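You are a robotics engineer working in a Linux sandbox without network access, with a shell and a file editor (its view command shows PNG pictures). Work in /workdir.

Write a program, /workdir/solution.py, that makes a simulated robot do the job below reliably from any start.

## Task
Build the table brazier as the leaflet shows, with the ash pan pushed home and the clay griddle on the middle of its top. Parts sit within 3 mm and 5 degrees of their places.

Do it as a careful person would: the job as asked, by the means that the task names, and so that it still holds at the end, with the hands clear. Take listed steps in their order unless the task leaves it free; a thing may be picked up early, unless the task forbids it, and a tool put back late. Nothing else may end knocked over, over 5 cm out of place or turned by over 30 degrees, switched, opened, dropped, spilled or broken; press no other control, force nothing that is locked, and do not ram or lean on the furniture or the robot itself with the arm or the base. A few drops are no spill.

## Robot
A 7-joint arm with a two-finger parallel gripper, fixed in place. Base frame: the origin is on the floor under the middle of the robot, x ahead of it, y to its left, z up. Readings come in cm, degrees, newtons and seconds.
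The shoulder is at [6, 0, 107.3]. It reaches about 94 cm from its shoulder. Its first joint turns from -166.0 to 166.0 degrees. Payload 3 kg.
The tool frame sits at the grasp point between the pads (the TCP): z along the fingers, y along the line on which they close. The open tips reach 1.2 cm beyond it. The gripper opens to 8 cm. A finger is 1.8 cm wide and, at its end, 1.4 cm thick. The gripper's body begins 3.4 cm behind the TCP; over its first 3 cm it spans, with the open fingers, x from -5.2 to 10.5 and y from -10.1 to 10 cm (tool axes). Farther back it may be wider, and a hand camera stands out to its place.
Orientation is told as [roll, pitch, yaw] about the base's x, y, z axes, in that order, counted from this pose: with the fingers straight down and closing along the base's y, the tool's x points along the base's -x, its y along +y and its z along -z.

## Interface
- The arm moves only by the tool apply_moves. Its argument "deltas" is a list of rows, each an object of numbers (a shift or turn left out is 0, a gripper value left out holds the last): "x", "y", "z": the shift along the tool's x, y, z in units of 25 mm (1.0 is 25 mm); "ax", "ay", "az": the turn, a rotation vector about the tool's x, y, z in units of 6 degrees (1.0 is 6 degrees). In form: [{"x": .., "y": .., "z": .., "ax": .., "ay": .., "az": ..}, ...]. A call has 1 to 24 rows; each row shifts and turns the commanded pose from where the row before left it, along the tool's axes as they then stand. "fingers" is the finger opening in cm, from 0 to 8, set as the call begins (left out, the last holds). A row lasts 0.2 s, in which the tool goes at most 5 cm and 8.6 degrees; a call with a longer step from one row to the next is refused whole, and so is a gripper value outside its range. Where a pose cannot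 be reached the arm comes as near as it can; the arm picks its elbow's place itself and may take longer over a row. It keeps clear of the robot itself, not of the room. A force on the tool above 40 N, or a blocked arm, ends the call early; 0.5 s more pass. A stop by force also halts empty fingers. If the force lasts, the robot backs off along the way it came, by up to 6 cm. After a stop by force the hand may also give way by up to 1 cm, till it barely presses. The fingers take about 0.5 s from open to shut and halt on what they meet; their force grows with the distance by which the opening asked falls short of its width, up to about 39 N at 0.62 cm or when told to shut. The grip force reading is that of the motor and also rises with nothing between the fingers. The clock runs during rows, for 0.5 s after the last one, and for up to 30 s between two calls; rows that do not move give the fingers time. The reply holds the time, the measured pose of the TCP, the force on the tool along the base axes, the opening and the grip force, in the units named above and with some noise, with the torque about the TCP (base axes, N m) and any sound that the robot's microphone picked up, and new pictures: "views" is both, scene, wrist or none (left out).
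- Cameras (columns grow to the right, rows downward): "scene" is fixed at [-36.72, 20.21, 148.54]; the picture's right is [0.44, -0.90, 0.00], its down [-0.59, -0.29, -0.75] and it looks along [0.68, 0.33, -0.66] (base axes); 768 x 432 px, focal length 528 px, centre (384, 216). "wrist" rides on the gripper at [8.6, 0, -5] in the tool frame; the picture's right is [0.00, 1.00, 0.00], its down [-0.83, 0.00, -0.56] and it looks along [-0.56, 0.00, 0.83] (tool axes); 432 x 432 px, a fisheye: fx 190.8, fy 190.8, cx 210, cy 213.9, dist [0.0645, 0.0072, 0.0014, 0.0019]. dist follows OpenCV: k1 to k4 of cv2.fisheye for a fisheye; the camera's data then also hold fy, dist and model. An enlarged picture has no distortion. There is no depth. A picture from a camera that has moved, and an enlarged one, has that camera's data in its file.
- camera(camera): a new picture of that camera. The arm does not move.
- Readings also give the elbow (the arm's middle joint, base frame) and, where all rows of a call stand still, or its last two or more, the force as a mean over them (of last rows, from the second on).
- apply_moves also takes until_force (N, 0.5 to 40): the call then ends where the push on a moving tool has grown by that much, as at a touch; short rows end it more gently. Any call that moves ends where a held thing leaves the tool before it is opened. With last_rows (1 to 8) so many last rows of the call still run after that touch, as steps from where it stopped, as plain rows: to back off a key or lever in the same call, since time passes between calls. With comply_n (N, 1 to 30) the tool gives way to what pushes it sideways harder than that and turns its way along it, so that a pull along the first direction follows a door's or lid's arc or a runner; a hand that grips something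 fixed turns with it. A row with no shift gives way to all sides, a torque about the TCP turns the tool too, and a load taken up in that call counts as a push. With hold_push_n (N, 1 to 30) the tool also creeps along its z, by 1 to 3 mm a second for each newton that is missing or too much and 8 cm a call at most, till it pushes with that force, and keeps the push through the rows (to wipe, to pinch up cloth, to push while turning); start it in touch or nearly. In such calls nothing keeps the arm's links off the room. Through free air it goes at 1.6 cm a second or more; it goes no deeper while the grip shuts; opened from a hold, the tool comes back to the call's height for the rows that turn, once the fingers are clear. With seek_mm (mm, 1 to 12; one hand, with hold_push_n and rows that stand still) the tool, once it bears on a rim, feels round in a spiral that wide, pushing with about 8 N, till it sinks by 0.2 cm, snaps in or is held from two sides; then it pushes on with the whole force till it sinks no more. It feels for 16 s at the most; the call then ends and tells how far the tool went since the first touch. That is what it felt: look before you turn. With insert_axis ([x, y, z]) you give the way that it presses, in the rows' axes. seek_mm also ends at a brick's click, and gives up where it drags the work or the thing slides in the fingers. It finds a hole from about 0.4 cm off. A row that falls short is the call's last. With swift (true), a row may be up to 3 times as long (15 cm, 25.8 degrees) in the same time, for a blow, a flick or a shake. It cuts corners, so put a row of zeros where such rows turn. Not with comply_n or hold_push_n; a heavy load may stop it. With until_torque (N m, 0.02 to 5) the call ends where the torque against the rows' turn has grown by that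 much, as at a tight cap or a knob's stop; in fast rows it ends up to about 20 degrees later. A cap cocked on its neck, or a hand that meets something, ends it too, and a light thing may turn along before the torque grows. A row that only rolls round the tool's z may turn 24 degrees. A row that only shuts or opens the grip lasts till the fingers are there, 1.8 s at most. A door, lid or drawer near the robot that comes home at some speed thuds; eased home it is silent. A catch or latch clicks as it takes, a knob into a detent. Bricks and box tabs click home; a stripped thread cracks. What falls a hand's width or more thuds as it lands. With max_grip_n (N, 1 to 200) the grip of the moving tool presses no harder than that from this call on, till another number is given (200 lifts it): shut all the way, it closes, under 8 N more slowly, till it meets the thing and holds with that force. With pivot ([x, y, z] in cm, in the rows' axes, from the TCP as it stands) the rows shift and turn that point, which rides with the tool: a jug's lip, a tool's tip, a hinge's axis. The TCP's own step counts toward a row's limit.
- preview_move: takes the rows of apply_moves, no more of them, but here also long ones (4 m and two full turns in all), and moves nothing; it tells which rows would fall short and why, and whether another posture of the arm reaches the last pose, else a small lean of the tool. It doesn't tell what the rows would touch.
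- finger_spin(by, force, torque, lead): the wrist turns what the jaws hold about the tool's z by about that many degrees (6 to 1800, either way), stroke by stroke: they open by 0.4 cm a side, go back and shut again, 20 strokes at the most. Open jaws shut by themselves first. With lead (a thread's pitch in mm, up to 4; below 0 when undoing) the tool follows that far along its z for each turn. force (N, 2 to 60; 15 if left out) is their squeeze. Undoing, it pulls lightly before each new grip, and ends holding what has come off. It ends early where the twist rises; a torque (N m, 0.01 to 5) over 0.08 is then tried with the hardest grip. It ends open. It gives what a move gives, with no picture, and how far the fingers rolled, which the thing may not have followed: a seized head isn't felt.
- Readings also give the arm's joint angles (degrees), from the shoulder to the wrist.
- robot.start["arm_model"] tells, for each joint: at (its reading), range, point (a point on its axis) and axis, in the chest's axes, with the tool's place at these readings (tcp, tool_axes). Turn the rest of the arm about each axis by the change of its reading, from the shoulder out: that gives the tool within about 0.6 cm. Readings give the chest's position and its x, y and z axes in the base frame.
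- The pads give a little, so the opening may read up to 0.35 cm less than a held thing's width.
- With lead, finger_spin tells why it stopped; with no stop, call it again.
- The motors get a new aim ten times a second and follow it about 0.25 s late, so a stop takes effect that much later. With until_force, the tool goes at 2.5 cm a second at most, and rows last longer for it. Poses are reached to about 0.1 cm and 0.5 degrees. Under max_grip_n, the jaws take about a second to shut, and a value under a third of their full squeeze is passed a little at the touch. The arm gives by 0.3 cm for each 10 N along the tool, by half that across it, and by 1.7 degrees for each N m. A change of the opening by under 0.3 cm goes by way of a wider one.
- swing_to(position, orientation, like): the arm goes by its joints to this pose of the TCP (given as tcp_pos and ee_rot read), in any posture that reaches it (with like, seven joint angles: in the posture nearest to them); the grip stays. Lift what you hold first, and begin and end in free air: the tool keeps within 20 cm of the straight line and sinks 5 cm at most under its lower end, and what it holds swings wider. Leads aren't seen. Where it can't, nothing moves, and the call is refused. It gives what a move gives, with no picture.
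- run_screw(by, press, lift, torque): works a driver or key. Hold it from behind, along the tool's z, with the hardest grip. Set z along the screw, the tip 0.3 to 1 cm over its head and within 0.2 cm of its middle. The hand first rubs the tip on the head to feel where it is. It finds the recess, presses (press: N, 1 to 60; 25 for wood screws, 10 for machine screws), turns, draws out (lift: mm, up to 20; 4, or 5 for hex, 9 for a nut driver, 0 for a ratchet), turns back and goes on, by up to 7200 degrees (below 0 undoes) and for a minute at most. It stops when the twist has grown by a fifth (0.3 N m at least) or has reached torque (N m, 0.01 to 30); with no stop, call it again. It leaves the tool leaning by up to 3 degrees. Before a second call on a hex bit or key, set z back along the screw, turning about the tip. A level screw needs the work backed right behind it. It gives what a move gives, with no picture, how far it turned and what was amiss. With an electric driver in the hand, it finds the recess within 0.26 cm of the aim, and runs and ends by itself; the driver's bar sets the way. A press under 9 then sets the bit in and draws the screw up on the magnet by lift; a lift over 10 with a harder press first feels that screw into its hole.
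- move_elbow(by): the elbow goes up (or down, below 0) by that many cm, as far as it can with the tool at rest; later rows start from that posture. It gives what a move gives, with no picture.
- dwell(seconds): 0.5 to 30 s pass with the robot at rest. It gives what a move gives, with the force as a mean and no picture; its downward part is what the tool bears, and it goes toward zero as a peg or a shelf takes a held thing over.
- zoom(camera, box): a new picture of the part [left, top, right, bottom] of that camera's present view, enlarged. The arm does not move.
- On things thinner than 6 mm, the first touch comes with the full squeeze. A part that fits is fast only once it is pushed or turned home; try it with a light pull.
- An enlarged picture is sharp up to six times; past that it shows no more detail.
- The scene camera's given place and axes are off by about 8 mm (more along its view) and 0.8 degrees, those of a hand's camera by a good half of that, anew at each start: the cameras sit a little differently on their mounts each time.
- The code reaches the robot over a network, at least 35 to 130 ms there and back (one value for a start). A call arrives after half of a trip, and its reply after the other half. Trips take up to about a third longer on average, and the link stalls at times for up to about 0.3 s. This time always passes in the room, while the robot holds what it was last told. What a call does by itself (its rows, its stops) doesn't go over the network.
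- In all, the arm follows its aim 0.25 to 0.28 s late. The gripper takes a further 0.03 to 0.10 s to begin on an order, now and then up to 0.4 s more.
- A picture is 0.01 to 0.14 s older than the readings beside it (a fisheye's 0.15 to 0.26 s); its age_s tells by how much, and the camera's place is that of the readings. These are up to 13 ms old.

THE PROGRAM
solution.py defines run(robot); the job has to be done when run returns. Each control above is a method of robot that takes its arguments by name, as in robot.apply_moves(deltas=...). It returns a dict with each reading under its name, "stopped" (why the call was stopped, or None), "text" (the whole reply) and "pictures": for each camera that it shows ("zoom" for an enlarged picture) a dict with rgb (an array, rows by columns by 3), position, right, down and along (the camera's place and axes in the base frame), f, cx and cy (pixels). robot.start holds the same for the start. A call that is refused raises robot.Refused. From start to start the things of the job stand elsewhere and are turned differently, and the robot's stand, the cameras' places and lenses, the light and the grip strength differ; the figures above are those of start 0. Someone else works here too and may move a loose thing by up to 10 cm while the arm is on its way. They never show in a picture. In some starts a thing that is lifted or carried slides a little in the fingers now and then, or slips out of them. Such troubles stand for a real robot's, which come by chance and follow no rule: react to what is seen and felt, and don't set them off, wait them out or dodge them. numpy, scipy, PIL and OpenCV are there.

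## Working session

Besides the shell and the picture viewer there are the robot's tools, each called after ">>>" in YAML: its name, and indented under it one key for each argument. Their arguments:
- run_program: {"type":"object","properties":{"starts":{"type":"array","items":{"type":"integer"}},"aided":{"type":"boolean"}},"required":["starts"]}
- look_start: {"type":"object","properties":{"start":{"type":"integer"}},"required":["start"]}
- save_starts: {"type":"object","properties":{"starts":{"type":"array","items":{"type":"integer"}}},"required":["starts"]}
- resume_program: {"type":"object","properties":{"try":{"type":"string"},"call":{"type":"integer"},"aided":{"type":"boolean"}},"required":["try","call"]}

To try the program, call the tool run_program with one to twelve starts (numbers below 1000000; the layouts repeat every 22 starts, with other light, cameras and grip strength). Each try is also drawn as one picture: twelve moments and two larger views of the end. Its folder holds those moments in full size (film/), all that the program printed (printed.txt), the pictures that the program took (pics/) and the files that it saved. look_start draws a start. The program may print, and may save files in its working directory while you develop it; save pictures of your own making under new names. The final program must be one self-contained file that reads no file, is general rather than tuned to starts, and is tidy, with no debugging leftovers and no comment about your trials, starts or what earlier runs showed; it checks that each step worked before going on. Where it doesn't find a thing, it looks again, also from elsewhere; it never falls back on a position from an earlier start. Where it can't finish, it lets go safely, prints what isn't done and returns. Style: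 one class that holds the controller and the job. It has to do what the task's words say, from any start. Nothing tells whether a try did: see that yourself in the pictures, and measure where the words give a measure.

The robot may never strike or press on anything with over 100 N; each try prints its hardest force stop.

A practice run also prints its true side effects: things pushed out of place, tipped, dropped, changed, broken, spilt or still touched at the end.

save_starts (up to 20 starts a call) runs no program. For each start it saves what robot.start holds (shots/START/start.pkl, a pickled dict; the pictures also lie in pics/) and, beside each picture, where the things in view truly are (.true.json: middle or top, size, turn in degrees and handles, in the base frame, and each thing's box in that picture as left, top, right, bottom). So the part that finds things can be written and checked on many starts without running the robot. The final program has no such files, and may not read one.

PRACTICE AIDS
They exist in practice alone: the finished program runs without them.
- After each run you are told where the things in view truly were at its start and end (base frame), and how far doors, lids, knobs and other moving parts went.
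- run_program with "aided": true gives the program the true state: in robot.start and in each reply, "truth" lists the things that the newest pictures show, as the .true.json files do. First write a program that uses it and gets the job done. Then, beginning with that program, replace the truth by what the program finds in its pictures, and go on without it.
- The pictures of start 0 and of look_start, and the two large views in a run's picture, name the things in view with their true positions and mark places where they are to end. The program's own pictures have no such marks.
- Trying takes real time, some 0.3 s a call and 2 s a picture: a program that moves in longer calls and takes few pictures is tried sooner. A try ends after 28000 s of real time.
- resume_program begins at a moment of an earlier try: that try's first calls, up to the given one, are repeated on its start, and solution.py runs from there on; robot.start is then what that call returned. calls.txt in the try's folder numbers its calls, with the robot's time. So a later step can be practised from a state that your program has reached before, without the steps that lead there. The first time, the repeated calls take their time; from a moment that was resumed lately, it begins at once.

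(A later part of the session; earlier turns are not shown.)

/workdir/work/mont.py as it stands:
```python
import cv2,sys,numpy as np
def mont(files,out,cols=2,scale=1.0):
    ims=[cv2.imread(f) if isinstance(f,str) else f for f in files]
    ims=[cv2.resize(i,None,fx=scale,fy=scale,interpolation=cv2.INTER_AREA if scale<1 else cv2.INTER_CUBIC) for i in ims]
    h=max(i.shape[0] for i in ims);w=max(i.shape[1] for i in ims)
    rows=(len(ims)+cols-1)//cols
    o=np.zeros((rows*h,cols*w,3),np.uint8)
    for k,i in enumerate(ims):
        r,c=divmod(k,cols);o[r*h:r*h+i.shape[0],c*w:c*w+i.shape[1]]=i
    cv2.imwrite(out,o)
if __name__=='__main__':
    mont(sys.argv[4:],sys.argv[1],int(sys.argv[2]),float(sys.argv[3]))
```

```bash
cd /workdir; cat src/g_plan* src/h_move* src/i_look*
```

```text
# ---------------------------------------------------------------- grips and places

PAD = 0.3                                      # from the TCP to the middle of the pads
SWING = 30                                     # the hand's angle to the normal of a wall that hangs by its handle
PAN_SHORT = 5.5                                # how far from home the pan is put down, to be pushed
LEANS = [(sign * tilt, 0) for tilt in (5, 10, 20, 30, 45) for sign in (1, -1)] + [(0, 0), (0, -15), (0, 15)]
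OUT_OF_WALL = shift(z=HANDLE_UP) @ turn(X, -90)
WALL_PLACES = {side: turn(Z, angle) @ shift(0, GROOVE, FLOOR)
               for side, angle in (("back", 0), ("left", 90), ("front", 180), ("right", -90))}
PLACES = {"pierced wall": WALL_PLACES["back"], "draught wall": WALL_PLACES["front"],
          "ash pan": shift(0, -GROOVE - 0.1, FLOOR), "grate": shift(z=FLOOR + LEDGE),
          "pot frame": shift(z=POST_TOP), "griddle": shift(z=POST_TOP + FRAME_HEIGHT)}
STEPS = [("pierced wall", WALL_PLACES["back"]), ("handle wall", WALL_PLACES["right"]),
         ("handle wall", WALL_PLACES["left"])] + list(PLACES.items())[1:]
ENTRIES = {"pierced wall": POST_TOP - FLOOR, "draught wall": POST_TOP - FLOOR, "handle wall": POST_TOP - FLOOR,
           "grate": POST_TOP - FLOOR - LEDGE, "pot frame": PIN_TOP - POST_TOP, "griddle": 0.0}
SYMMETRY = {"pierced wall": QUARTERS[::2], "draught wall": QUARTERS[::2], "handle wall": QUARTERS[:1],
            "ash pan": QUARTERS[:1], "grate": QUARTERS[::2], "pot frame": QUARTERS, "griddle": QUARTERS[::2]}


def pinch(x, y, floor, yaw, tilt, width, spare, cost=0.0, frame=np.eye(4)):
    """A grip whose finger tips end just above `floor`. At yaw 0 it closes along the part's y."""
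    lean = np.radians(abs(tilt))
    height = floor + (TIP - PAD) * np.cos(lean) + 0.9 * np.sin(lean)
    pose = frame @ shift(x, y, height) @ turn(Z, yaw) @ DOWN @ turn(Y, tilt) @ shift(z=-PAD)
    play = (0.4, 0.06, 0.3, 0.15, 4, 0.3) if width < 0.5 else (0.4, 0.15, 0.4, 3, 6, 1.5)
    return Record(pose=pose, carried=pose, hang=np.eye(4), width=width, opening=width + spare,
                  cost=cost + abs(tilt) / 60, play=play)


def by_the_handle(yaw, tilt):
    """A grip on the ends of a lying wall's handle.

    Lifted, the wall swings down till it meets the finger tips. Upright, its weight would turn it back,
    so it is kept hanging aslant until the grooves hold its lower edge.
    """
    grip = pinch(0, 0, 0, yaw, tilt, 5.4, 1.4)
    grip.hang = turn(X, 13)
    tips = OUT_OF_WALL @ shift(z=max(0.55, 0.27 + 0.9 * np.sin(np.radians(abs(tilt))))) @ turn(Z, yaw) @ DOWN
    grip.pose, grip.carried = (tips @ turn(Y, angle) @ shift(z=-TIP) for angle in (tilt, -SWING * np.sign(yaw)))
    return grip


def grips_for(item):
    """The ways to hold a part as it rests."""
    if lies(item):
        return [by_the_handle(yaw, tilt) for yaw in (90, -90) for tilt in range(-32, 33, 8)]
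    if item.kind.endswith("wall"):
        return [pinch(0, 0, HANDLE_UP + 0.55, yaw, tilt, 0.2, 1.5) for yaw in (0, 180) for tilt in range(-30, 31, 10)]
    if item.kind == "ash pan":
        return [pinch(0, -1.6, 0.45, yaw, tilt, 1.3, 2.0) for yaw in (90, -90) for tilt in range(-42, 43, 7)]
    if item.kind == "grate":
        return [pinch(0, 0, 1.5, yaw, tilt, 2.6 if yaw % 180 else 0.96, 2.0, 0.2 * (yaw % 180 > 0))
                for yaw in (0, 90, 180, 270) for tilt in (0, -5, 5, -15, 15, -25, 25, -35, 35, -45, 45)]
    if item.kind == "pot frame":
        return [pinch(6.5, 0, 0.5, yaw, tilt, 2.36, 1.8, frame=quarter)
                for quarter in QUARTERS for yaw in (90, -90) for tilt in (-15, 0, 15)]
    return [pinch(7.68, 0, 1.45, yaw, tilt, 0.85, 1.8, frame=half)
            for half in QUARTERS[::2] for yaw in (90, -90) for tilt in (-15, 0, 15)]


def presses_for(item, away, facing):
    """Tool poses in which the shut fingers bear on a part, to slide it. `away` points from the robot."""
    if item.kind == "handle wall":
        spots = [(carry(item.pose, (0, HANDLE_OUT, HANDLE_UP)) + 0.2 * Z, None)]
        spots += [(carry(item.pose, (x, 0.1, z)), item.pose[:3, 1]) for x, z in ((0, 4.2), (-3.6, 4.8), (3.6, 4.8))]
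    elif item.kind == "grate":
        spots = [(carry(item.pose, 3 * Z), None), (carry(item.pose, 0.4 * Z) - 4.8 * away, Z)]
    else:
        spots = [(np.r_[middle(item)[:2], points_of(item)[:, 2].max()], Z)]
    corners = np.array([(x, y, TIP) for x in (-0.9, 0.9) for y in (-1.4, 1.4)])
    presses = []
    for (number, (spot, normal)), yaw, (tilt, roll) in product(enumerate(spots), range(0, 360, 15), LEANS):
        pose = turn(Z, facing + yaw) @ DOWN @ turn(Y, tilt) @ turn(X, roll)
        tips = carry(pose, corners)
        depth = tips @ (Z if normal is None else normal)
        pose[:3, 3] = spot - tips[depth < depth.min() + 0.05].mean(0)
        if clearance(blocks_at(shift(z=0.5) @ pose, hand_boxes(0)), blocks_of([item])) > 0.3:
            presses.append(Record(pose=pose, opening=0, cost=0.3 * min(number, 1) + (abs(tilt) + 2 * abs(roll)) / 90))
    return presses


def pushes():
    """Tool poses, seen from the ash pan, in which the shut fingers' edge bears on the end of its knob."""
    return [shift(0, -2.72, 1.7) @ turn(X, lean) @ turn(Z, 90 * side) @ DOWN @ shift(0.9 * side, 0, -TIP)
            for lean in range(25, 61, 5) for side in (1, -1)]


def trials(kind):
    """Shifts to try one by one where a part bears on a rim instead of going in."""
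    if kind.endswith("wall"):
        return [shift(y=y) for y in (0, 0, 0.08, -0.08, 0, 0.15, -0.15, 0.05, -0.05, 0.23, -0.23, 0.32, -0.32)]
    rings = [shift(x, y) for radius in (0.13, 0.27) for x, y in circle(0, 0, radius, 6)]
    return [np.eye(4)] * 2 + rings


def way_home(kind, goal):
    """The poses through which a part comes to its place, from a start in free air."""
    if kind == "ash pan":
        return [goal @ shift(0, -y, 0.3) for y in (12.8, 9, PAN_SHORT)]
    return [shift(z=z * (ENTRIES[kind] + 1.2)) @ goal for z in (1, 0.5, 0)]


def between(start, goal, length, angle):
    """Even steps from one pose to another, none longer than these."""
    distance, turned = gap(start, goal)
    count = int(max(distance / length, turned / angle)) + 1
    step = inverse(start) @ goal
    whole = np.r_[step[:3, 3], rotation_vector(step)]
    return [start @ nudge(whole * (n + 1) / count) for n in range(count)]


def paced(poses, length, angle):
    """Steps of an even size along a chain of poses, with a soft start and end."""
    sizes = [max(distance / length, turned / angle, 1e-6) for distance, turned in map(gap, poses, poses[1:])]
    marks = np.r_[0, np.cumsum(sizes)]
    speeds = np.ones(int(marks[-1]) + 2)
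    speeds[[0, -1]] = 0.5
    steps = []
    for mark in np.cumsum(speeds) / speeds.sum() * marks[-1]:
        n = min(np.searchsorted(marks, mark, side="right") - 1, len(sizes) - 1)
        step = inverse(poses[n]) @ poses[n + 1]
        steps.append(poses[n] @ nudge(np.r_[step[:3, 3], rotation_vector(step)] * (mark - marks[n]) / sizes[n]))
    return steps


def blocks_of(things):
    return np.concatenate([blocks_at(item.pose, item.part.boxes) for item in things] + [np.zeros((0, 5, 3))])


def footprint(things):
    """The outline round all these things: the part of the table that is known to be there."""
    return cv2.convexHull(np.concatenate([points_of(item)[:, :2] for item in things]).astype(np.float32))


# ---------------------------------------------------------------- the job

KIT = ("pot frame", "griddle", "draught wall", "handle wall", "handle wall", "pierced wall", "rack", "grate",
       "ash pan")
SURE = {"base": 0.6, "ash pan": 0.33, "pot frame": 0.5, "griddle": 0.5, "grate": 0.5}
TOLERANCES = {"ash pan": 0.22, "griddle": 0.2, "grate": 0.8}      # the grate is dark, and its walls keep it in place
TABLE_GUESS = 74.0


class Builder:
    """Holds the robot and what is known of the table, and does the job."""

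    def __init__(self, robot):
        self.robot, self.reply = robot, robot.start
        self.arm = arm_from(robot.start)
        self.bias = np.eye(4)
        self.lenses = {"wrist": np.eye(4), "scene": np.eye(4)}
        self.things, self.done, self.base, self.held, self.ground = [], [], None, None, None

    # ------------------------------------------------------------ moving

    def reading(self):
        pose = shift(*self.reply["tcp_pos"])
        pose[:3, :3] = Rotation.from_euler("xyz", self.reply["ee_rot"], degrees=True).as_matrix()
        return pose @ DOWN

    def tool(self):
        return self.reading() @ self.bias

    def joints(self):
        return np.radians(self.reply["joint angles"])

    def table(self):
        return self.base.pose[2, 3] if self.base else TABLE_GUESS

    def others(self, *left_out):
        return [item for item in self.things if item is not self.held and all(item is not x for x in left_out)]

    def send(self, poses, **options):
        """Takes the tool through these poses, a row each. Tells whether nothing stopped it."""
        rows = []
        for before, after in zip([self.tool()] + poses, poses):
            step = inverse(before) @ after
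            values = np.r_[step[:3, 3] / 2.5, np.degrees(rotation_vector(step)) / 6]
            rows.append(dict(zip(("x", "y", "z", "ax", "ay", "az"), map(float, values))))
        for first in range(0, len(rows), 24):
            self.reply = self.robot.apply_moves(deltas=rows[first:first + 24], **options)
            if self.reply["stopped"]:
                break
        if self.held:
            item = self.held
            item.pose = self.tool() @ item.in_hand
            if "left the tool" in (self.reply["stopped"] or "") or self.reply["grip_width"] < 0.3 * item.grip.width:
                self.held = None
                raise RuntimeError(f"the {item.kind} slipped out of the fingers")
        return not self.reply["stopped"]

    def glide(self, goal, pace=1.5, **options):
        """A straight move at `pace` cm a row."""
        return self.send(between(self.tool(), goal, pace, 4 * pace if pace < 1.5 else 6), **options)

    def step(self, offset, pace=1.5, **options):
        """A straight move by an offset, with no turn."""
        return self.glide(shift(*offset) @ self.tool(), pace, **options)

    def rest(self, rows=1, **options):
        self.reply = self.robot.apply_moves(deltas=[{"x": 0.0}] * rows, **options)

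    def room(self, tool, joints, opening, obstacles, load=None):
        """The least gap between the robot, with the blocks of its load, and the obstacles or the table."""
        hand = blocks_at(tool, hand_boxes(opening))
        wrist = wrist_blocks(self.arm, joints)
        gaps = [clearance(hand, obstacles), lowest(hand[:len(HAND)]) - self.table(),
                clearance(wrist, obstacles) - 0.5, lowest(wrist) - self.table() - 0.5]
        if load is not None:
            gaps += [clearance(load, obstacles), lowest(load) - self.table()]
        return min(gaps)

    def ease(self, tools, opening, obstacles):
        """For chains of tool poses: how well the robot fits in at the worst of each; it does above 0.3."""
        tools = np.array(tools)
        joints, slack = postures(self.arm, tools)
        result = np.minimum(slack.reshape(tools.shape[:2]).min(1) / 12, 1.5)
        joints = joints.reshape(len(tools), -1, 7)
        for n in np.flatnonzero(result > 0):
            for tool, angles in zip(tools[n], joints[n]):
                if result[n] > 0:
                    result[n] = min(result[n], self.room(tool, angles, np.broadcast_to(opening, len(tools))[n], obstacles))
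        return result

    def route(self, goal):
        """The lowest way to a goal (up, across by the joints, down) that keeps clear, and its merit."""
        start, obstacles = self.tool(), blocks_of(self.others())
        (last,), _ = postures(self.arm, goal)
        low, high = sorted((start[2, 3], goal[2, 3]))
        best = -9, [start, goal]
        for top, inward in [(low, 0)] + [(high + rise, inward) for rise in (0, 3, 6, 9, 13, 18, 24) for inward in (0, 5)]:
            ends = [shift(*(max(top - pose[2, 3], 0) * Z - inward * outward(self.arm, pose))) @ pose for pose in (start, goal)]
            (first, second), slack = postures(self.arm, ends, np.array([self.joints(), last]))
            if slack.min() < 0 and top > low:
                continue
            first = first if gap(start, ends[0])[0] > 0.01 else self.joints()
            across = np.linspace(first, second, int(np.degrees(np.abs(second - first).max()) / 4) + 3)
            up, down = [start] + between(start, ends[0], 3, 9), between(ends[1], goal, 3, 9)
            poses = up + list(forward(self.arm, across[1:-1])[0]) + [ends[1]] + down
            joints = np.r_[np.linspace(self.joints(), first, len(up)), across[1:-1], np.linspace(second, last, len(down) + 1)]
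            gaps = [self.room(pose, angles, self.reply["grip_width"], obstacles,
                              blocks_at(pose @ self.held.in_hand, self.held.part.boxes) if self.held else None)
                    for pose, angles in zip(poses, joints)]
            wanted = [min(min(gaps[end], 0.6) + aside(pose, poses[end]) / 4 for end in (0, -1)) for pose in poses]
            merit = np.min(gaps - np.minimum(wanted, 2))
            best = max(best, (merit, poses), key=lambda way: way[0])
            if merit > -0.2:
                break
        return best

    def travel(self, goal, **options):
        merit, poses = self.route(goal)
        if merit < -2:
            raise RuntimeError("there is no free way for the arm")
        if not self.send(paced(poses, *((2.5, 6) if self.held else (4, 8))), **options):
            raise RuntimeError(f"the arm was stopped on its way ({self.reply['stopped']})")
        distance, angle = gap(self.tool(), goal)
        if distance > 1.5 or angle > 4:
            raise RuntimeError("the arm did not arrive")

    # ------------------------------------------------------------ looking

    def view_of(self, picture, name):
        seat = shift(*picture["position"])
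        seat[:3, :3] = Rotation.from_matrix(np.c_[picture["right"], picture["down"], picture["along"]]).as_matrix()
        if name == "wrist":
            self.bias = inverse(self.reading()) @ seat @ inverse(CAMERA_MOUNT)
        boxes = hand_boxes(self.reply["grip_width"])
        return Record(rgb=cv2.GaussianBlur(picture["rgb"].astype(np.float32), (0, 0), 0.7), name=name, seat=seat,
                      f=picture["f"], cx=picture["cx"], cy=picture["cy"], dist=picture.get("dist"),
                      cone=np.cos(np.radians(61)), camera=seat @ self.lenses[name],
                      hand=(self.tool(), np.delete(boxes, [3, 4], 0) if name == "wrist" else boxes))

    def enlarge(self, view, points):
        """An enlargement round these points, as a list of one view or none."""
        local = carry(inverse(view.camera), points)
        pixels = project(view, local)
        pixels = pixels[in_picture(view, local, pixels, 0)]
        if len(pixels) < 2:
            return []
        size = np.array(view.rgb.shape[1::-1])
        half = np.clip(np.ptp(pixels, axis=0).max() / 2 + 10, 36, 160)
        centre = np.clip((pixels.min(0) + pixels.max(0)) / 2, half, size - half)
        box = [int(value) for value in np.r_[centre - half, centre + half]]
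        return [self.view_of(self.robot.zoom(camera=view.name, box=box)["pictures"]["zoom"], view.name)]

    def look(self, *targets):
        """The hand camera's view, and an enlargement of each set of points."""
        self.rest(views="wrist")
        view = self.view_of(self.reply["pictures"]["wrist"], "wrist")
        return [view] + [close for points in targets for close in self.enlarge(view, points)]

    def stance(self, target, distance, azimuth, elevation):
        """The tool pose from which the hand camera sees a point well clear of the fingers."""
        bearing = heading(target - self.arm.points[0]) + azimuth
        return (shift(*target) @ turn(Z, bearing) @ turn(Y, elevation - 65) @ DOWN @ turn(Y, -25)
                @ shift(z=-distance) @ turn(Y, 25) @ shift(*-CAMERA_MOUNT[:3, 3]))

    def look_round(self, target, stances, *targets):
        """Views of a point from those of the stances that the arm can take."""
        views = []
        for stance in stances:
            pose = self.stance(target, *stance)
            if self.ease([[pose]], 8, blocks_of(self.others()))[0] > 0.7:
                self.travel(pose)
                views += self.look(*targets)
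        return views

    def find_base(self):
        scene = self.robot.start["pictures"]["scene"]
        aim = scene["position"] + np.multiply(scene["along"], (TABLE_GUESS - scene["position"][2]) / scene["along"][2])
        shoulder = shift(*self.arm.points[0])
        for swing, radius in ((0, 50), (-25, 55), (25, 45), (-55, 50), (55, 50)):
            self.travel(shoulder @ turn(Z, heading(aim - shoulder[:3, 3]) + swing) @ shift(radius, 0, 5) @ DOWN, fingers=8.0)
            views = self.look()
            base = search(views, "base", np.r_[self.tool()[:2, 3], TABLE_GUESS], 28, [])
            if base and base.score > SURE["base"]:
                return base, views
        raise RuntimeError("the base is nowhere to be seen")

    def calibrate(self):
        """Measures the base, and with it how the cameras sit. Gives the views that it took."""
        self.base, views = self.find_base()
        base = self.base
        leaflet = thing("leaflet", base.pose @ LEAFLET)
        self.things = [base, leaflet]
        stances = ((23, 80, 62), (22, 0, 85), (26, 0, 48), (23, -80, 62))
        views += self.look_round(carry(base.pose, (0, 0, 7)), stances, points_of(base))
        base.pose, lens = fit(views[1:], base.part, base.pose, (2, 2, 2, 0, 0, 10), ROUGH + FINE, [],
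                              lens_freedom=(0.5, 0.5, 0.5, 1, 1, 1))
        self.lenses["wrist"] = lens
        for view in views:
            view.camera = view.seat @ lens
        if support(views[1:], base.part, base.pose, [])[0] < SURE["base"]:
            raise RuntimeError("the base could not be measured")
        leaflet.pose, _ = fit(views, leaflet.part, base.pose @ LEAFLET, (2, 2, 0.1, 3, 0.1, 3), (2.5, 2) + ROUGH,
                              screens_of([base]))
        return views

    def missing(self):
        kinds = list(KIT)
        for kind in self.done + [item.kind for item in self.things]:
            if kind in kinds:
                kinds.remove(kind)
        return kinds

    def spot(self, views, centre, radius):
        """Adds those of the missing parts that the views show."""
        wide = [view for view in views if view.dist is not None]
        for kind in self.missing():
            item = search(wide, kind, centre, radius, self.others())
            if item and item.score > SURE.get(kind, 0.42):
                self.things.append(item)

    def survey(self, views):
        """Looks over the table until the whole kit is found."""
        rounds = ((((20, 2), (30, -45, 75)), ((32, 8), (34, 0, 60)), ((20, 4), (31, 45, 68))),
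                  (((-20, 3), (32, 0, 75)), ((18, -3), (26, 0, 88)), ((36, 0), (30, -30, 72)), ((22, 12), (30, 20, 65))),
                  (((-22, 8), (28, 40, 65)), ((0, 12), (27, -60, 75)), ((20, -4), (27, -70, 60)), ((38, 0), (28, 40, 65))))
        for spots in rounds:
            if self.missing():
                for (x, y), stance in spots:
                    views = views + self.look_round(carry(self.base.pose, (x, y, 0)), [stance])
                self.spot(views, carry(self.base.pose, (10, 3, 0)), 45)

    def viewpoint(self, item, tried):
        """The stance that shows most of an item, and from a side that was not yet tried."""
        target, points = middle(item), points_of(item)[::7]
        options = [self.stance(target, distance, azimuth, elevation) for distance in (20, 26)
                   for azimuth in range(-90, 91, 30) for elevation in (45, 60, 75)]
        merits = np.minimum(self.ease([[pose] for pose in options], 8, blocks_of(self.others())), 1.4)
        for n, pose in enumerate(options):
            eye = carry(pose, CAMERA_MOUNT[:3, 3])
            seen = 1 - hidden(points, eye, screens_of(self.others(item))).mean()
            fresh = min([np.linalg.norm(unit(eye - target) - unit(old - target)) for old in tried] + [0.6])
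            merits[n] += 3 * seen + 3 * fresh - np.linalg.norm(eye - target) / 20 - 9 * (merits[n] < 0.6)
        return options[int(np.argmax(merits))]

    def remeasure(self, item, views, radius=0):
        """Corrects an item's pose from fresh views, searching this far round it too. Tells whether it was found."""
        others = self.others(item)
        screens, guesses = screens_of(others), [item]
        if item.kind == "grate" and not item.placed:
            guesses += [thing(item.kind, item.pose @ slot) for slot in NEXT_SLOTS[1:]]
        if radius:
            guesses += filter(None, [search(views, item.kind, np.r_[middle(item)[:2], self.table()], radius, others)])
        fits = [settled(views, guess, ROUGH[2:] + FINE[3:], screens) for guess in guesses]
        found = max(fits, key=lambda fitted: fitted.score + 0.04 * (fitted is fits[0]))
        found.placed = item.placed and found is fits[0]
        latest = settled([view for view in views if np.array_equal(view.seat, views[-1].seat)], found, (), screens)
        sure = min(SURE.get(item.kind, 0.42), 0.35 if found.placed else 1)
        if found.score < sure or latest.count > 40 and latest.score < 0.8 * sure:
            return False
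        item.pose, item.placed = found.pose, found.placed
        return True

    def locate(self, item, place):
        """Looks at an item and corrects its pose. Gives the views.

        What was put on the base and seems out of place is looked at from a second side.
        """
        views, tried = [], []
        for _ in range(4):
            before = middle(item)
            self.travel(self.viewpoint(item, tried))
            views += self.look(points_of(item))
            tried.append(views[-1].camera[:3, 3])
            if item.placed:
                self.follow_base(views)
            if not self.remeasure(item, views, 0 if item.placed and len(tried) < 2 else 14):
                views = views[-2:]
            elif np.linalg.norm(middle(item) - before) > 4:
                tried = []
            elif len(tried) > 1 or not item.placed or self.offset(item, place) > 1.5 or self.at_home(item, place):
                return views
        self.things = self.others(item)
        raise RuntimeError(f"the {item.kind} is not where it was")

    def from_afar(self, item):
        """The fixed camera's view of an item, trued up on the base, as a list of one view or none."""
        base = self.base
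        whole = self.view_of(self.robot.start["pictures"]["scene"], "scene")
        points = np.r_[points_of(item), points_of(base)]
        views = self.enlarge(whole, np.r_[points + 2 * Z, points - 2 * Z])
        screens = screens_of(self.things, base)
        grid = sorted(product(np.arange(-2, 2.1, 0.5), repeat=2), key=np.linalg.norm)
        for view in views:
            for pitch, yaw in grid:
                view.camera = view.seat @ self.lenses["scene"] @ turn(X, pitch) @ turn(Y, yaw)
                view.camera = view.camera @ fit([view], base.part, base.pose, np.zeros(6), ROUGH[1:] + FINE[4:], screens,
                                                lens_freedom=(0.5, 0.5, 1, 1, 1, 0.7))[1]
                share, count = support([view], base.part, base.pose, screens)
                if share > 0.5 and count > 60:
                    self.lenses["scene"] = inverse(view.seat) @ view.camera
                    return [view]
        return []

    def follow_base(self, views):
        """Corrects the pose of the base, and of all that is built on it."""
        base = self.base
        pose, _ = fit(views, base.part, base.pose, (0.3, 0.3, 0.03, 0, 0, 1), ROUGH[3:] + FINE[3:],
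                      screens_of(self.things, base))
        moved = pose @ inverse(base.pose)
        for item in self.things:
            if item.placed or item is base:
                item.pose = moved @ item.pose

    def sight(self, over_base=True):
        """Measures how the held item sits in the fingers, and the base in the same pictures."""
        item, tool = self.held, self.tool()
        posts = points_of(self.base)[self.base.part.points[:, 2] > POST_TOP - 0.2]
        views = self.look(np.r_[points_of(item), posts]) if over_base else self.look()
        tool = self.tool()
        item.pose = tool @ item.in_hand
        if over_base:
            self.follow_base(views)
            views += self.from_afar(item)
        item.pose = in_fingers(views, item, tool @ shift(z=PAD), screens_of(self.things, item))
        item.in_hand = inverse(tool) @ item.pose
        return views
```

```bash
cd /workdir; cat src/j_plan* src/k_handle* src/l_job*; cat work/debug.py work/make.py work/sm.sh work/lg.sh work/show.sh work/sg.py
```

```text
    # ------------------------------------------------------------ planning

    def holds(self, item, poses, grips):
        """For each pose of an item and each grip, how well the hand comes to it from above."""
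        chains = [[shift(z=z) @ pose @ grip.pose for z in (0, 3, 6)] for pose in poses for grip in grips]
        merits = self.ease(chains, [grip.opening for grip in grips] * len(poses), blocks_of(self.others(item)))
        return merits.reshape(len(poses), len(grips))

    def fittings(self, item, places, need):
        """The grips in which an item can be brought to one of these places, each with its place and merit."""
        grips = [Record(**vars(grip), place=place @ twin)
                 for grip in grips_for(item) for place in places for twin in SYMMETRY[item.kind]]
        chains = [[pose @ grip.carried for pose in way_home(item.kind, self.base.pose @ grip.place)] for grip in grips]
        for grip, merit in zip(grips, self.ease(chains, [grip.opening for grip in grips], blocks_of(self.others(item)))):
            grip.merit = merit
        return [grip for grip in grips if grip.merit > need]

    def best_grip(self, item, grips, need):
        """The best of these grips among those that reach the item where it is, or None."""
        ranked = [(min(merit, grip.merit) + (merit + grip.merit) / 10 - grip.cost
                   - gap(item.pose, self.base.pose @ grip.place)[1] / 900, grip)
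                  for grip, merit in zip(grips, self.holds(item, [item.pose], grips)[0]) if merit > need]
        return max(ranked, key=lambda option: option[0])[1] if ranked else None

    def free(self, item, poses, margin):
        """Those of the poses in which an item rests on the table, clear of all else."""
        obstacles, centre = blocks_of(self.others(item)), carry(inverse(item.pose), middle(item))
        return [pose for pose in poses
                if cv2.pointPolygonTest(self.ground, tuple(carry(pose, centre)[:2]), True) > 3
                and clearance(blocks_at(pose, item.part.boxes), obstacles) > margin]

    def slide_for(self, item, grips, need):
        """The shortest slide that brings an item within reach of one of the grips: a press and a shift, or None."""
        obstacles = blocks_of(self.others(item))
        presses = presses_for(item, outward(self.arm, item.pose), heading(self.base.pose[:3, 0]))
        for press, merit in zip(presses, self.holds(item, [np.eye(4)], presses)[0]):
            press.merit = min(merit, 1) - press.cost if merit > need else -9
        presses = sorted((press for press in presses if press.merit > -9), key=lambda press: -press.merit)[:80]
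        margin = min(0.8, clearance(blocks_of([item]), obstacles)) - 0.2
        ways, best = [self.base.pose[:3, :3] @ turn(Z, angle)[:3, 0] for angle in range(0, 360, 15)], (-9, None)
        for length in np.arange(2, 27, 2) if presses else ():
            ways = [way for way in ways if self.free(item, [shift(*length * way) @ item.pose], margin)]
            if not ways or best[0] > 1.2 - length / 20:
                break
            poses = [shift(*length * way) @ item.pose for way in ways]
            merits = np.minimum(self.holds(item, poses, grips), 1.2).max(1)
            for n in np.argsort(-merits)[:4]:
                if merits[n] > need and merits[n] - length / 20 > best[0]:
                    chains = [[shift(*part * length * ways[n]) @ press.pose for part in (1, 0.66, 0.33)] for press in presses]
                    usable = np.flatnonzero(self.ease(chains, 0, obstacles) > need)
                    if len(usable):
                        best = merits[n] - length / 20, (presses[usable[0]].pose, length * ways[n])
        return best[1]

    def stopover_for(self, item, grips, need):
        """A grip and a pose at which to put an item down, so that one of these grips reaches it; or None."""
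        firsts = grips_for(item)
        firsts = [grip for grip, merit in zip(firsts, self.holds(item, [item.pose], firsts)[0]) if merit > need]
        centre = np.r_[middle(item)[:2], self.table()]
        level = turn(Z, -heading(item.pose[:3, 0])) @ shift(*-centre) @ item.pose
        poses = self.free(item, [self.base.pose @ shift(x, y) @ turn(Z, yaw) @ level for x in range(-40, 51, 3)
                                 for y in range(-20, 31, 3) for yaw in range(0, 360, 30)] if firsts else [], 1.2)
        poses.sort(key=lambda pose: np.linalg.norm(pose[:2, 3] - item.pose[:2, 3]) + gap(pose, item.pose)[1] / 20)
        best = None
        for batch in (poses[n:n + 30] for n in range(0, len(poses), 30)):
            for pose, later in zip(batch, self.holds(item, batch, grips).max(1)):
                if later > (best[0] if best else need):
                    merits = self.holds(item, [pose], firsts)[0]
                    n = np.argmax(np.minimum(merits, 1) - [grip.cost / 2 for grip in firsts] - 9 * (merits < need))
                    if min(later, merits[n]) > (best[0] if best else need):
                        best = min(later, merits[n]), firsts[n], pose
            if best and best[0] > 0.9:
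                break
        return best and best[1:]

    # ------------------------------------------------------------ handling

    def take(self, item, grip, views):
        """Grips an item and lifts it clear."""
        self.travel(shift(z=6) @ item.pose @ grip.pose, fingers=float(grip.opening))
        if not self.remeasure(item, views + self.look(points_of(item))):
            raise RuntimeError(f"the {item.kind} is no longer where it was")
        goal = item.pose @ grip.pose
        if not (self.glide(shift(z=2.5) @ goal, until_force=6) and self.step(goal[:3, 3] - self.tool()[:3, 3], 0.4, until_force=5)):
            raise RuntimeError(f"the hand met something on the way to the {item.kind}")
        self.rest(4, fingers=0.0)
        if not 0.3 * grip.width < self.reply["grip_width"] < grip.width + 0.3 or self.reply["grip_width"] < grip.width - 0.5:
            raise RuntimeError(f"the fingers did not get the {item.kind}")
        off = inverse(goal) @ self.tool()
        kept = np.r_[off[:3, 3], rotation_vector(off)] * (1, 0, 1, 0, 1, 0)
        self.held, item.grip, item.origin, item.placed = item, grip, item.pose, False
        item.in_hand = inverse(grip.carried @ nudge(kept))
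        height = ENTRIES[item.kind] + 1.2 if self.on_base(item) else 6 if lies(item) else 3
        if not self.step(height * Z, 0.5, until_force=15):
            raise RuntimeError(f"the {item.kind} did not come free")
        if grip.width > 0.5:
            self.sight(over_base=False)

    def on_base(self, item):
        return np.abs(carry(inverse(self.base.pose), middle(item))[:2]).max() < 7.5

    def servo(self, pose, tolerance=0.045):
        """Brings the held item to a pose, correcting until its lowest points are there."""
        item = self.held
        points = item.part.points[item.part.points[:, 2] < item.part.points[:, 2].min() + 0.05]
        slack = tolerance * np.array([3 if item.kind.endswith("wall") else 1, 1, 3])
        for attempt in range(7):
            error = (carry(inverse(pose) @ item.pose, points) - points).mean(0)
            if gap(pose, item.pose)[1] > 0.35 + 0.05 * attempt:
                self.glide(pose @ inverse(item.in_hand), 0.4, until_force=6)
            elif np.any(np.abs(error) > slack):
                self.step(-pose[:3, :3] @ np.where(np.abs(error) > 0.2, error, 0.65 * error), 0.4, until_force=6)
            else:
                break

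    def enter(self, place):
        """Brings the held item's lower edge in between the posts or over the pins, feeling for the way."""
        item = self.held
        aslant = gap(item.grip.hang, np.eye(4))[1] > 1
        for number, offset in enumerate(trials(item.kind)):
            if number < 2 or number % 3 == 0:
                self.sight()
            mouth = shift(z=ENTRIES[item.kind]) @ self.base.pose @ place
            self.servo(shift(z=0.4) @ mouth @ offset @ item.grip.hang)
            self.step(-(0.8 if aslant else 1.05) * Z, 0.08, until_force=3)
            if aslant and item.pose[2, 3] < mouth[2, 3] - 0.2:
                upright = shift(z=-0.3) @ item.pose @ inverse(item.grip.hang)
                self.send([pose @ inverse(item.in_hand) for pose in between(item.pose, upright, 0.1, 1.5)], until_force=4)
            if item.pose[2, 3] < mouth[2, 3] - 0.42:
                return
            self.step((mouth[2, 3] + 0.45 - item.pose[2, 3]) * Z)
        raise RuntimeError(f"the {item.kind} does not go in")

    def sink(self, level):
        """Lowers the held item till it rests, which should be at about this height."""
        item = self.held
        for _ in range(4):
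            above = item.pose[2, 3] - level
            if above > 0.7 and not self.step(-(above - 0.45) * Z, 0.4, until_force=6):
                self.rest(4, comply_n=1.5)
            elif not self.step(-(item.pose[2, 3] - level + 0.5) * Z, 0.1, until_force=4) and item.pose[2, 3] < level + 0.35:
                return
        raise RuntimeError(f"the {item.kind} does not come to rest where it should")

    def let_go(self):
        item, self.held = self.held, None
        self.rest(3, fingers=float(item.grip.opening))
        back = self.tool() @ shift(z=-0.8)
        self.send([back] + between(back, shift(z=5) @ back, 1.5, 6), until_force=10)

    def fit_in(self, place):
        """Brings the held item to its place on the base and lets go."""
        item = self.held
        self.travel(way_home(item.kind, self.base.pose @ place)[0] @ item.grip.hang @ inverse(item.in_hand))
        if item.kind == "ash pan":
            self.sight()
            outside, _, inside = way_home(item.kind, self.base.pose @ place)
            self.servo(outside, 0.06)
            if not self.step(inside[:3, 3] - outside[:3, 3], 0.3, until_force=5):
                raise RuntimeError("the ash pan does not go through the notch")
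            place = place @ shift(y=-PAN_SHORT)
        elif item.kind == "griddle":
            self.sight()
            self.servo(shift(z=0.5) @ self.base.pose @ place)
        else:
            self.enter(place)
        self.sink((self.base.pose @ place)[2, 3])
        self.let_go()
        item.pose, item.placed = self.base.pose @ place, True

    def put_down(self, pose):
        """Sets the held item down on the table."""
        item = self.held
        self.travel(shift(z=3) @ pose @ inverse(item.in_hand))
        self.sink(pose[2, 3])
        self.let_go()
        item.pose = pose

    def push_home(self, pan):
        """Pushes the ash pan in with the shut fingers until it stops."""
        home = self.base.pose @ PLACES[pan.kind]
        short = -carry(inverse(home), pan.pose[:3, 3])[1]
        chains = [[shift(z=z) @ home @ shift(y=-y) @ push for y, z in ((short + 1, 3), (short + 1, 0), (0, 0))]
                  for push in pushes()]
        above, start, end = chains[np.argmax(self.ease(chains, 0, blocks_of(self.others(pan))))]
        self.travel(above, fingers=0.0)
        if not self.glide(start, 0.8, until_force=6):
            raise RuntimeError("the hand met something on the way to the ash pan's knob")
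        for _ in range(4):
            short = (end - self.tool())[:3, 3] @ home[:3, 1]
            if short < 0.9 or self.step(home[:3, 1] * (short - 0.8), 0.3, until_force=6):
                self.step(home[:3, 1] * 1.3, 0.08, until_force=4)
                break
        pan.pose = home @ shift(y=min(0, (self.tool() - end)[:3, 3] @ home[:3, 1]))
        self.step(-2 * home[:3, 1] + Z)

    def slide(self, item, press, offset, views):
        """Bears on an item with the shut fingers and slides it over the table."""
        press = inverse(item.pose) @ press
        self.travel(shift(z=6) @ item.pose @ press, fingers=0.0)
        if not self.remeasure(item, views + self.look(points_of(item))):
            raise RuntimeError(f"the {item.kind} is no longer where it was")
        goal = item.pose @ press
        if (not self.glide(shift(z=0.6) @ goal, 0.8, until_force=6) or self.step(-1.1 * Z, 0.1, until_force=4)
                or self.tool()[2, 3] > goal[2, 3] + 0.4):
            raise RuntimeError(f"the fingers did not come to bear on the {item.kind}")
        start = self.tool()
        self.step(-0.55 * Z, 0.1)
        self.step(offset, 0.4, until_force=15)
        item.pose = shift(*(self.tool()[:2, 3] - start[:2, 3])) @ item.pose
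        self.step(4 * Z, 1.0)

    # ------------------------------------------------------------ the job

    def offset(self, item, place):
        """How far an item is from a place; sixteen degrees count for a centimetre."""
        goals = [thing(item.kind, self.base.pose @ place @ twin) for twin in SYMMETRY[item.kind]]
        return min(max(np.linalg.norm(middle(item) - middle(goal)), gap(goal.pose, item.pose)[1] / 16) for goal in goals)

    def at_home(self, item, place):
        return self.offset(item, place) < TOLERANCES.get(item.kind, 0.3)

    def advance(self, item, place, views):
        """Takes an item to its place, or else to where it can be taken from."""
        if item.kind == "ash pan" and item.placed:
            return self.push_home(item)
        goals = [place]
        if item.kind == "handle wall" and lies(item) and place is WALL_PLACES["right"]:
            goals.append(WALL_PLACES["left"])
        for need in (0.7, 0.3, 0.1):
            options = [self.fittings(item, [goal], need) for goal in goals]
            for grips in filter(None, options):
                grip = self.best_grip(item, grips, need)
                if grip:
                    self.take(item, grip, views)
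                    return self.fit_in(grip.place)
            grips = sum(options, [])
            slide = grips and item.kind in ("handle wall", "grate") and self.slide_for(item, grips, need)
            if slide:
                return self.slide(item, *slide, views)
            stopover = grips and not item.kind.endswith("wall") and self.stopover_for(item, grips, need)
            if stopover:
                self.take(item, stopover[0], views)
                return self.put_down(stopover[1])
        raise RuntimeError(f"the hand cannot get at the {item.kind}")

    def choose(self, kind):
        """The item of this kind to work on next: one that is begun, else the one that is easiest to take."""
        def waiting():
            return [item for item in self.things if item.kind == kind]

        def trouble(item):
            grips = grips_for(item)
            return 2 * lies(item) - 4 * item.placed - min(self.holds(item, [item.pose], grips).max(), 1)

        if not waiting():
            self.survey([])
        return min(waiting(), key=trouble, default=None)

    def recover(self):
        """Frees the hand after a mishap: what it holds goes back to where it came from."""
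        if self.held:
            item = self.held
            if self.on_base(item):
                self.step((self.table() + PIN_TOP + 0.5 - item.pose[2, 3]) * Z, 0.5, until_force=15)
            self.put_down(item.origin)
        else:
            self.step(4 * Z, 0.8, until_force=10, fingers=min(8.0, self.reply["grip_width"] + 1.5))

    def install(self, kind, place):
        """Works until a part of this kind is seen to sit in its place. Tells whether it does."""
        for _ in range(12):
            try:
                item = self.choose(kind)
                if item is None:
                    print(f"the {kind} is nowhere to be seen")
                    break
                views = self.locate(item, place)
                if self.at_home(item, place):
                    self.base.part, self.things = joined(self.base.part, item.part, place), self.others(item)
                    self.done.append(kind)
                    return True
                self.advance(item, place, views)
            except RuntimeError as mishap:
                print(mishap)
                self.recover()
        return False

    def build(self):
        self.survey(self.calibrate())
        self.ground = footprint(self.things)
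        while len(self.done) < len(STEPS) and self.install(*STEPS[len(self.done)]):
            pass
        if len(self.done) < len(STEPS):
            print("Not done:", ", ".join(kind for kind, _ in STEPS[len(self.done):]))


def run(robot):
    Builder(robot).build()


# ================================================================ development only
import pickle, time, traceback, os
_LOG = open('log.txt', 'w'); _N = [0]; _CALLS = [0]; _B = [None]
def _log(*a): print(*a, file=_LOG, flush=True)
def _rel(P, ref=None):
    if ref is None: ref = _B[0].base.pose if _B[0].base else np.eye(4)
    D = inverse(ref) @ P
    return '(%.2f %.2f %.2f | %.1f %.1f %.1f)' % (*D[:3, 3], *Rotation.from_matrix(D[:3, :3]).as_euler('xyz', degrees=True))
def _overlay(v, things):
    im = np.clip(v.rgb[..., ::-1], 0, 255).astype(np.uint8).copy()
    im = cv2.resize(im, None, fx=1.5, fy=1.5, interpolation=cv2.INTER_CUBIC)
    for o in things:
        m = match(v, v.camera, o.part, o.pose, screens_of(things, o), 0.1)
        if m is None: continue
        hit = (m.clear > 0.12) & (np.abs(m.offsets) < np.maximum(1.1, 0.06 * m.scale))
        for p, h in zip(m.pixels, hit): cv2.circle(im, tuple(np.round(((p + .5) * 1.5 - .5) * 8).astype(int)), 8, (0, 255, 0) if h else (255, 0, 255), -1, cv2.LINE_AA, 3)
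    return im
def _save(label, views, things):
    ims = [_overlay(v, things) for v in views[-6:]]
    if not ims: return
    h = max(i.shape[0] for i in ims)
    _N[0] += 1; name = 'd%03d_%s' % (_N[0], label.replace(' ', '_'))
    cv2.imwrite(name + '.jpg', np.hstack([np.pad(i, ((0, h - i.shape[0]), (0, 0), (0, 0))) for i in ims]))
    pickle.dump(([dict(vars(v), rgb=np.round(v.rgb).astype(np.uint8)) for v in views], _state(_B[0])), open(name + '.pkl', 'wb'))
    return name
def _state(b):
    return dict(lenses=b.lenses, bias=b.bias, things=[{k: (vars(v) if isinstance(v, Record) else v) for k, v in vars(t).items() if k != 'part'} for t in b.things],
                held=[t is b.held for t in b.things], rest={k: v for k, v in vars(b).items() if k not in ('robot', 'reply', 'arm', 'bias', 'lenses', 'things', 'base', 'held', 'scene', 'calibrate', 'survey')})
class _Robot:
    def __init__(s, r): s.r = r; s.start = r.start; s.Refused = r.Refused
    def __getattr__(s, n):
        def f(**k):
            r = getattr(s.r, n)(**k); _CALLS[0] += 1
            if n not in ('zoom', 'camera', 'preview_move'):
                T = shift(*r['tcp_pos']); T[:3, :3] = Rotation.from_euler('xyz', r['ee_rot'], degrees=True).as_matrix()
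                _log('   #%d t%.1f %s%s %s' % (_CALLS[0], r['t'], n[:5], len(k.get('deltas', '')), {a: (round(v, 2) if isinstance(v, float) else v) for a, v in k.items() if a != 'deltas'}), _rel(T), 'F', r.get('mean force', r['ft_force']), 'T', r['wrist_torque'], 'w', r['grip_width'], r['grasp_force'],
                     'q', np.round(r['joint angles']).astype(int).tolist() if len(k.get('deltas', '')) > 6 else '', r['stopped'] or '',
                     ' '.join(l for l in r['text'].split('\n') if any(w in l for w in ('reach', 'sound', 'heard', 'thud', 'click', 'short'))))
            if r.get('truth'): _B[0]._truth = r['truth']
            return r
        return f
def _truth_of(kind):
    return [(t['centre'], t['yaw'], t['tilt']) for t in getattr(_B[0], '_truth', []) if kind in t['name']]
def _err(it):
    T = _truth_of(it.kind)
    if not T: return ''
    c, yaw, tilt = min(T, key=lambda t: np.linalg.norm(middle(it) - t[0]))
    return 'err %s tilt %.0f/%d' % ((middle(it) - c).round(1), slant(it.pose[:3, 2]), tilt)
def _wrap(name, before=None, after=None):
    f = getattr(Builder, name, None)
    if f is None: return
    def g(self, *a, **k):
        ctx = before(self, *a, **k) if before else None
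        try: r = f(self, *a, **k)
        except RuntimeError as e:
            if not getattr(e, 'told', 0): _log('RAISE in', name, e); e.told = 1
            raise
        if after: after(self, ctx, r, *a, **k)
        return r
    setattr(Builder, name, g)
_VIEWS = [[]]
_wrap('look', after=lambda s, c, r, *a, **k: _VIEWS.__setitem__(0, r))
_wrap('calibrate', after=lambda s, c, r: _log('CAL', _rel(s.base.pose, np.eye(4)), 'lens', _rel(s.lenses['wrist'], np.eye(4)), _rel(s.lenses['scene'], np.eye(4))))
_wrap('spot', after=lambda s, c, r, views, *a: _log('SPOT', _save('spot', [v for v in views if v.dist is not None], s.things), 'missing', s.missing(), *['\n     %s %.2f %s' % (t.kind, getattr(t, 'score', 0), _rel(t.pose)) for t in s.things]))
_wrap('remeasure', before=lambda s, it, v, *a, **k: it.pose, after=lambda s, c, r, it, v, *a, **k: _log('REMEASURE', it.kind, r, _rel(it.pose), 'change', _rel(it.pose, c), _err(it), _save('re_' + it.kind, v, s.things)))
def _sight(s, c, r, *a, **k):
    it = s.held
    _log('SIGHT', it.kind, 'base', _rel(s.base.pose, c[1]), 'item', _rel(it.pose), 'from grip', _rel(it.in_hand @ it.grip.carried, np.eye(4)), ['%.2f/%d' % support([v], it.part, it.pose, screens_of(s.things, it), True) for v in r], _err(it), _save('sight_' + it.kind, r, s.things))
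_wrap('sight', before=lambda s, *a, **k: (s.held.in_hand, s.base.pose), after=_sight)
_wrap('follow_base', before=lambda s, *a: s.base.pose, after=lambda s, c, r, v: _log('   BASE', _rel(s.base.pose, c), '%.2f/%d' % support(v, s.base.part, s.base.pose, screens_of(s.things, s.base))))
_wrap('slide', before=lambda s, it, press, off, *a: _log('SLIDE', it.kind, _rel(press @ DOWN), off.round(1)))
_wrap('glide', after=lambda s, c, r, *a, **k: _log('      @', _rel(s.held.pose)) if s.held else None)
_wrap('route', after=lambda s, c, r, *a: _log('   route %.1f %d' % (r[0], len(r[1]))) if r[0] < -0.2 else None)
_wrap('take', before=lambda s, it, grip, *a: _log('TAKE', it.kind, _rel(grip.pose @ DOWN, np.eye(4))))
def _install(s, it, *a, **k):
    _log('INSTALL', getattr(it, 'kind', it), 'call', _CALLS[0], 'cpu %.0f' % time.process_time()); pickle.dump(_state(s), open('state%d.pkl' % _CALLS[0], 'wb'))
_wrap('install', before=_install)
for _n in ('choose', 'push_home', 'put_down', 'travel', 'enter', 'sink', 'let_go', 'locate', 'advance'): _wrap(_n)
def run(robot):
    b = _B[0] = Builder(_Robot(robot)); t0 = time.time()
    try:
        if RESUME:
            import base64
            st = pickle.loads(base64.b64decode(RESUME[1])); _CALLS[0] = RESUME[0] + 1
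            b.lenses, b.bias = st['lenses'], st['bias']; vars(b).update(st['rest']); b.arm = Record(**st['arm'])
            b.things = [Record(part=SHAPES[t['kind']], **{k: (Record(**v) if isinstance(v, dict) else v) for k, v in t.items()}) for t in st['things']]
            b.base = b.things[0]
            for t in b.things: t.pose[:3, :3] = Rotation.from_matrix(t.pose[:3, :3]).as_matrix()
            if 'done' not in st['rest']:
                n = sum(t.placed for t in b.things); b.things = [t for t in b.things if not t.placed]; b.done = [k for k, _ in STEPS[:n]]
            for k, p in STEPS[:len(b.done)]: b.base.part = joined(b.base.part, SHAPES[k], p)
            b.calibrate = lambda *a: []
            b.robot.start = dict(b.robot.start, pictures=robot.camera(camera='scene')['pictures'])
        EXPERIMENT(b)
    except Exception:
        traceback.print_exc(file=_LOG); print(traceback.format_exc()[-100:])
    print('calls', _CALLS[0], 't', b.reply['t'], 'real %.0f cpu %.0f' % (time.time() - t0, time.process_time()))
def EXPERIMENT(b): b.build()
RESUME = None
import sys,glob,pickle,base64
src=''.join(open(f).read() for f in sorted(glob.glob('/workdir/src/*.py')))
a=sys.argv[1:]
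if 'final' not in a:
    src+=open('/workdir/work/debug.py').read()
    for x in a:
        if x.endswith('.py'): src+=open(x).read()
        if ':' in x:
            run,call=x.split(':')
            st=pickle.load(open(f'/workdir/runs/{run}/state{call}.pkl','rb'))
            from dev import load
            st['arm']=vars(load('a','e')['arm_from'](pickle.load(open('/workdir/shots/0/start.pkl','rb'))))
            src=src.replace('self.arm = arm_from(robot.start)','self.arm = None')
            src+=f'RESUME=({call},{base64.b64encode(pickle.dumps(st))!r})\n'
open('/workdir/solution.py','w').write(src)
compile(src,'s','exec');print(len(src.split('\n')),'lines')
#!/bin/bash
# summary of runs
for p in "$@"; do for d in /workdir/runs/$p*; do echo "== $(basename $d) $(tail -1 $d/printed.txt)"; python3 - $d <<'P'
import sys,re
out=[];n=0
for l in open(sys.argv[1]+'/log.txt'):
    m=re.match(r' +#(\d+)',l)
    if m: n=int(m[1])
    if l.startswith('INSTALL'): out.append('| '+l[8:].split(' call')[0].split()[0][:5]+'@%s'%l.split('call ')[1].split()[0])
    elif l.startswith('TAKE'): out.append('T')
    elif l.startswith('SLIDE'): out.append('slide')
    elif l.startswith('SIGHT'): out.append('s')
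    elif l.startswith('SPOT') and '[]' not in l: out.append('spot'+l[l.index('['):].strip())
    elif l.startswith('REMEASURE') and 'False' in l: out.append('lost')
    elif l.startswith('RAISE'): out.append('<%d %s>'%(n,l[9:].strip()))
    elif l.startswith('   route'): out.append('route'+l.split()[1])
    elif re.match(r'\w*Error|\w*Refused',l): out.append(l.strip()[:200])
    if m and re.search('thud|above 40|blocked',l): out.append('!%d'%n)
print(' '.join(out)[:900])
P
done; done
#!/bin/bash
# usage: lg.sh runprefix [from-regex] [lines] [width]; calls are joined with the held pose
cd /workdir/runs/$1*; python3 - "$2" "${3:-80}" "${4:-200}" <<'P'
import sys,re
L=[]
for l in open('log.txt').read().split('\n'):
    if re.match(r'  File|    [a-z~^]| {6,}[~^]',l) or "'views'" in l: continue
    l=re.sub(r'; the commanded pose.*?one| T \[.*?\]| q +(?=$| )| q \[.*?\]|: the force on the tool changed by as.*|apply|\{\}|\'','',l).replace('until_force','uf').replace('the force on the tool changed by as much as asked','F').replace('stopped in row','STOP')
    if l.startswith('      @') and L: L[-1]=re.sub(r'\(.*?\)','@'+l[8:],L[-1],count=1)
    else: L.append(re.sub(' +',' ',l))
k=next((i for i,l in enumerate(L) if re.search(sys.argv[1],l)),0)
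print('\n'.join(l[:int(sys.argv[3])] for l in L[k:k+int(sys.argv[2])]))
P
#!/bin/bash
# usage: show.sh run glob cols scale
cd /workdir/runs/$1*; python3 /workdir/work/mont.py /workdir/work/m1.png ${3:-2} ${4:-0.5} $2
import sys,glob,pickle,time,numpy as np
from dev import load
M=load('a','b','c','d','e','f','g'); globals().update({k:v for k,v in M.items() if not k.startswith('__')})
def rel(D): return '(%.2f %.2f %.2f | %.1f %.1f %.1f)' % (*D[:3, 3], *Rotation.from_matrix(D[:3, :3]).as_euler('xyz', degrees=True))
def get(f):
    V,st=pickle.load(open(f,'rb'))
    views=[Record(**dict(v,rgb=v['rgb'].astype(np.float32))) for v in V]
    things=[Record(part=SHAPES[t['kind']], **{k: (Record(**v) if isinstance(v, dict) else v) for k, v in t.items()}) for t in st['things']]
    held=[t for t,h in zip(things,st['held']) if h]
    return views,things,held[0] if held else None
if __name__=='__main__':
  for f in sys.argv[1:]:
    views,things,item=get(f); tool=views[0].hand[0]
    screens,tips=screens_of(things,item),tool@shift(z=PAD)
    print(f,item.kind,len(views))
    for reaches in (FINE[3:],FINE[1:],ROUGH[2:4]+FINE):
        out=[];t=time.time()
        for angle in (0,5,-5,10,-10,20,-20):
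            guess=tips@turn(Y,angle)@inverse(tips)@tool@inverse(item.grip.carried)
            pose,_=fit(views,item.part,guess,item.grip.play,reaches,screens,tips)
            D=inverse(tool)@pose@item.grip.carried
            out.append('%.1f:%.2f'%(np.degrees(rotation_vector(D)[1]),support(views,item.part,pose,screens,True)[0]))
        print('  ',reaches[0],*out,'%.1fs'%(time.time()-t))
```

View /workdir/start0/pics/000_scene.png

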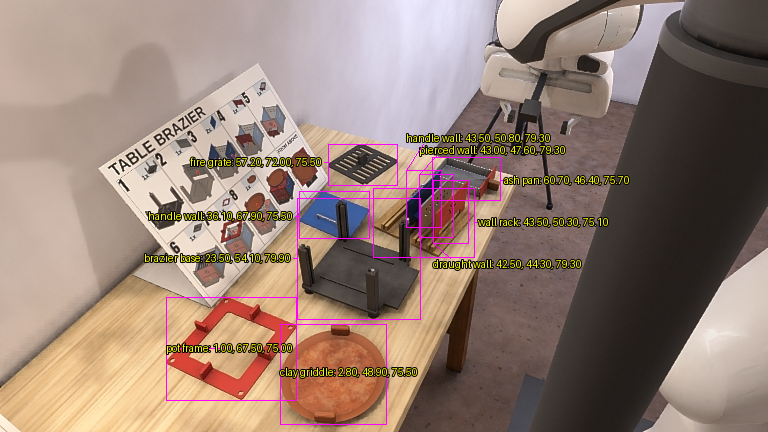

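```bash
cd /workdir/work; ./sm.sh 029; ls ../runs | tr '\n' ' ' | tail -c 600; ./show.sh 029_start2 'd020*.jpg' 1 0.7
```

```text
== 029_start0 calls 284 t 571.1 real 569 cpu 93
| pierc@20 T s | handl@43 T s | handl@69 slide T s s | draug@107 T s | ash@134 T s s | grate@170 slide slide T s s s | pot@228 T s s | gridd@258 T s s
== 029_start1 calls 195 t 367.0 real 399 cpu 77
| pierc@20 T s | handl@43 T s s s s | handl@103 slide T s s s | draug@147 T <159 travel the draught wall slipped out of the fingers> lost lost lost lost <171 locate the draught wall is not where it was> spot['draught wall'] spot['draught wall'] spot['draught wall']
== 029_start2 calls 169 t 331.1 real 376 cpu 75
| pierc@20 T s s | handl@50 T s | handl@75 slide T s s | draug@116 T s <133 glide the draught wall slipped out of the fingers> lost lost lost lost <145 locate the draught wall is not where it was> spot['draught wall'] spot['draught wall'] spot['draught wall']
== 029_start3 calls 290 t 559.4 real 589 cpu 96
| pierc@20 T s | handl@45 T s | handl@69 slide T s <94 travel the handle wall slipped out of the fingers> T s s s | draug@135 T s | ash@161 T s s | grate@197 slide T s s | pot@236 T s s | gridd@264 T s s
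== 029_start5 calls 360 t 718.3 real 698 cpu 124
spot['ash pan'] spot['ash pan'] | pierc@36 T s | handl@60 T s s | handl@89 T s s | draug@118 T s s | ash@150 T s s | grate@187 slide T s <210 travel the grate slipped out of the fingers> T lost <221 take the grate is no longer where it was> slide slide slide T s s | pot@288 T s s | gridd@316 T s <328 travel the griddle slipped out of the fingers> T s s
== 029_start7 calls 109 t 234.4 real 297 cpu 59
| pierc@20 T s | handl@45 T s | handl@69 slide T s s <107 sink the handle wall does not come to rest where it should> <109 travel the handle wall slipped out of the fingers> RuntimeError: the handle wall does not come to rest where it should RuntimeError: the handle wall slipped out of the fingers
002_start3 004_start13 005_start0 006_start35 008_start0 008_start10 008_start13 008_start14 008_start18 008_start2 008_start20 008_start21 008_start3 008_start4 008_start6 008_start8 009_start13 010_start13 011_start13 012_start13 013_start13 014_start13 015_start13 016_start3 016_start9 017_start9 018_start9 019_start9 020_start9 021_start9 022_start9 023_start9 024_start9 025_start9 026_start9 027_start9 028_start9 029_start0 029_start1 029_start2 029_start3 029_start5 029_start7 
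```

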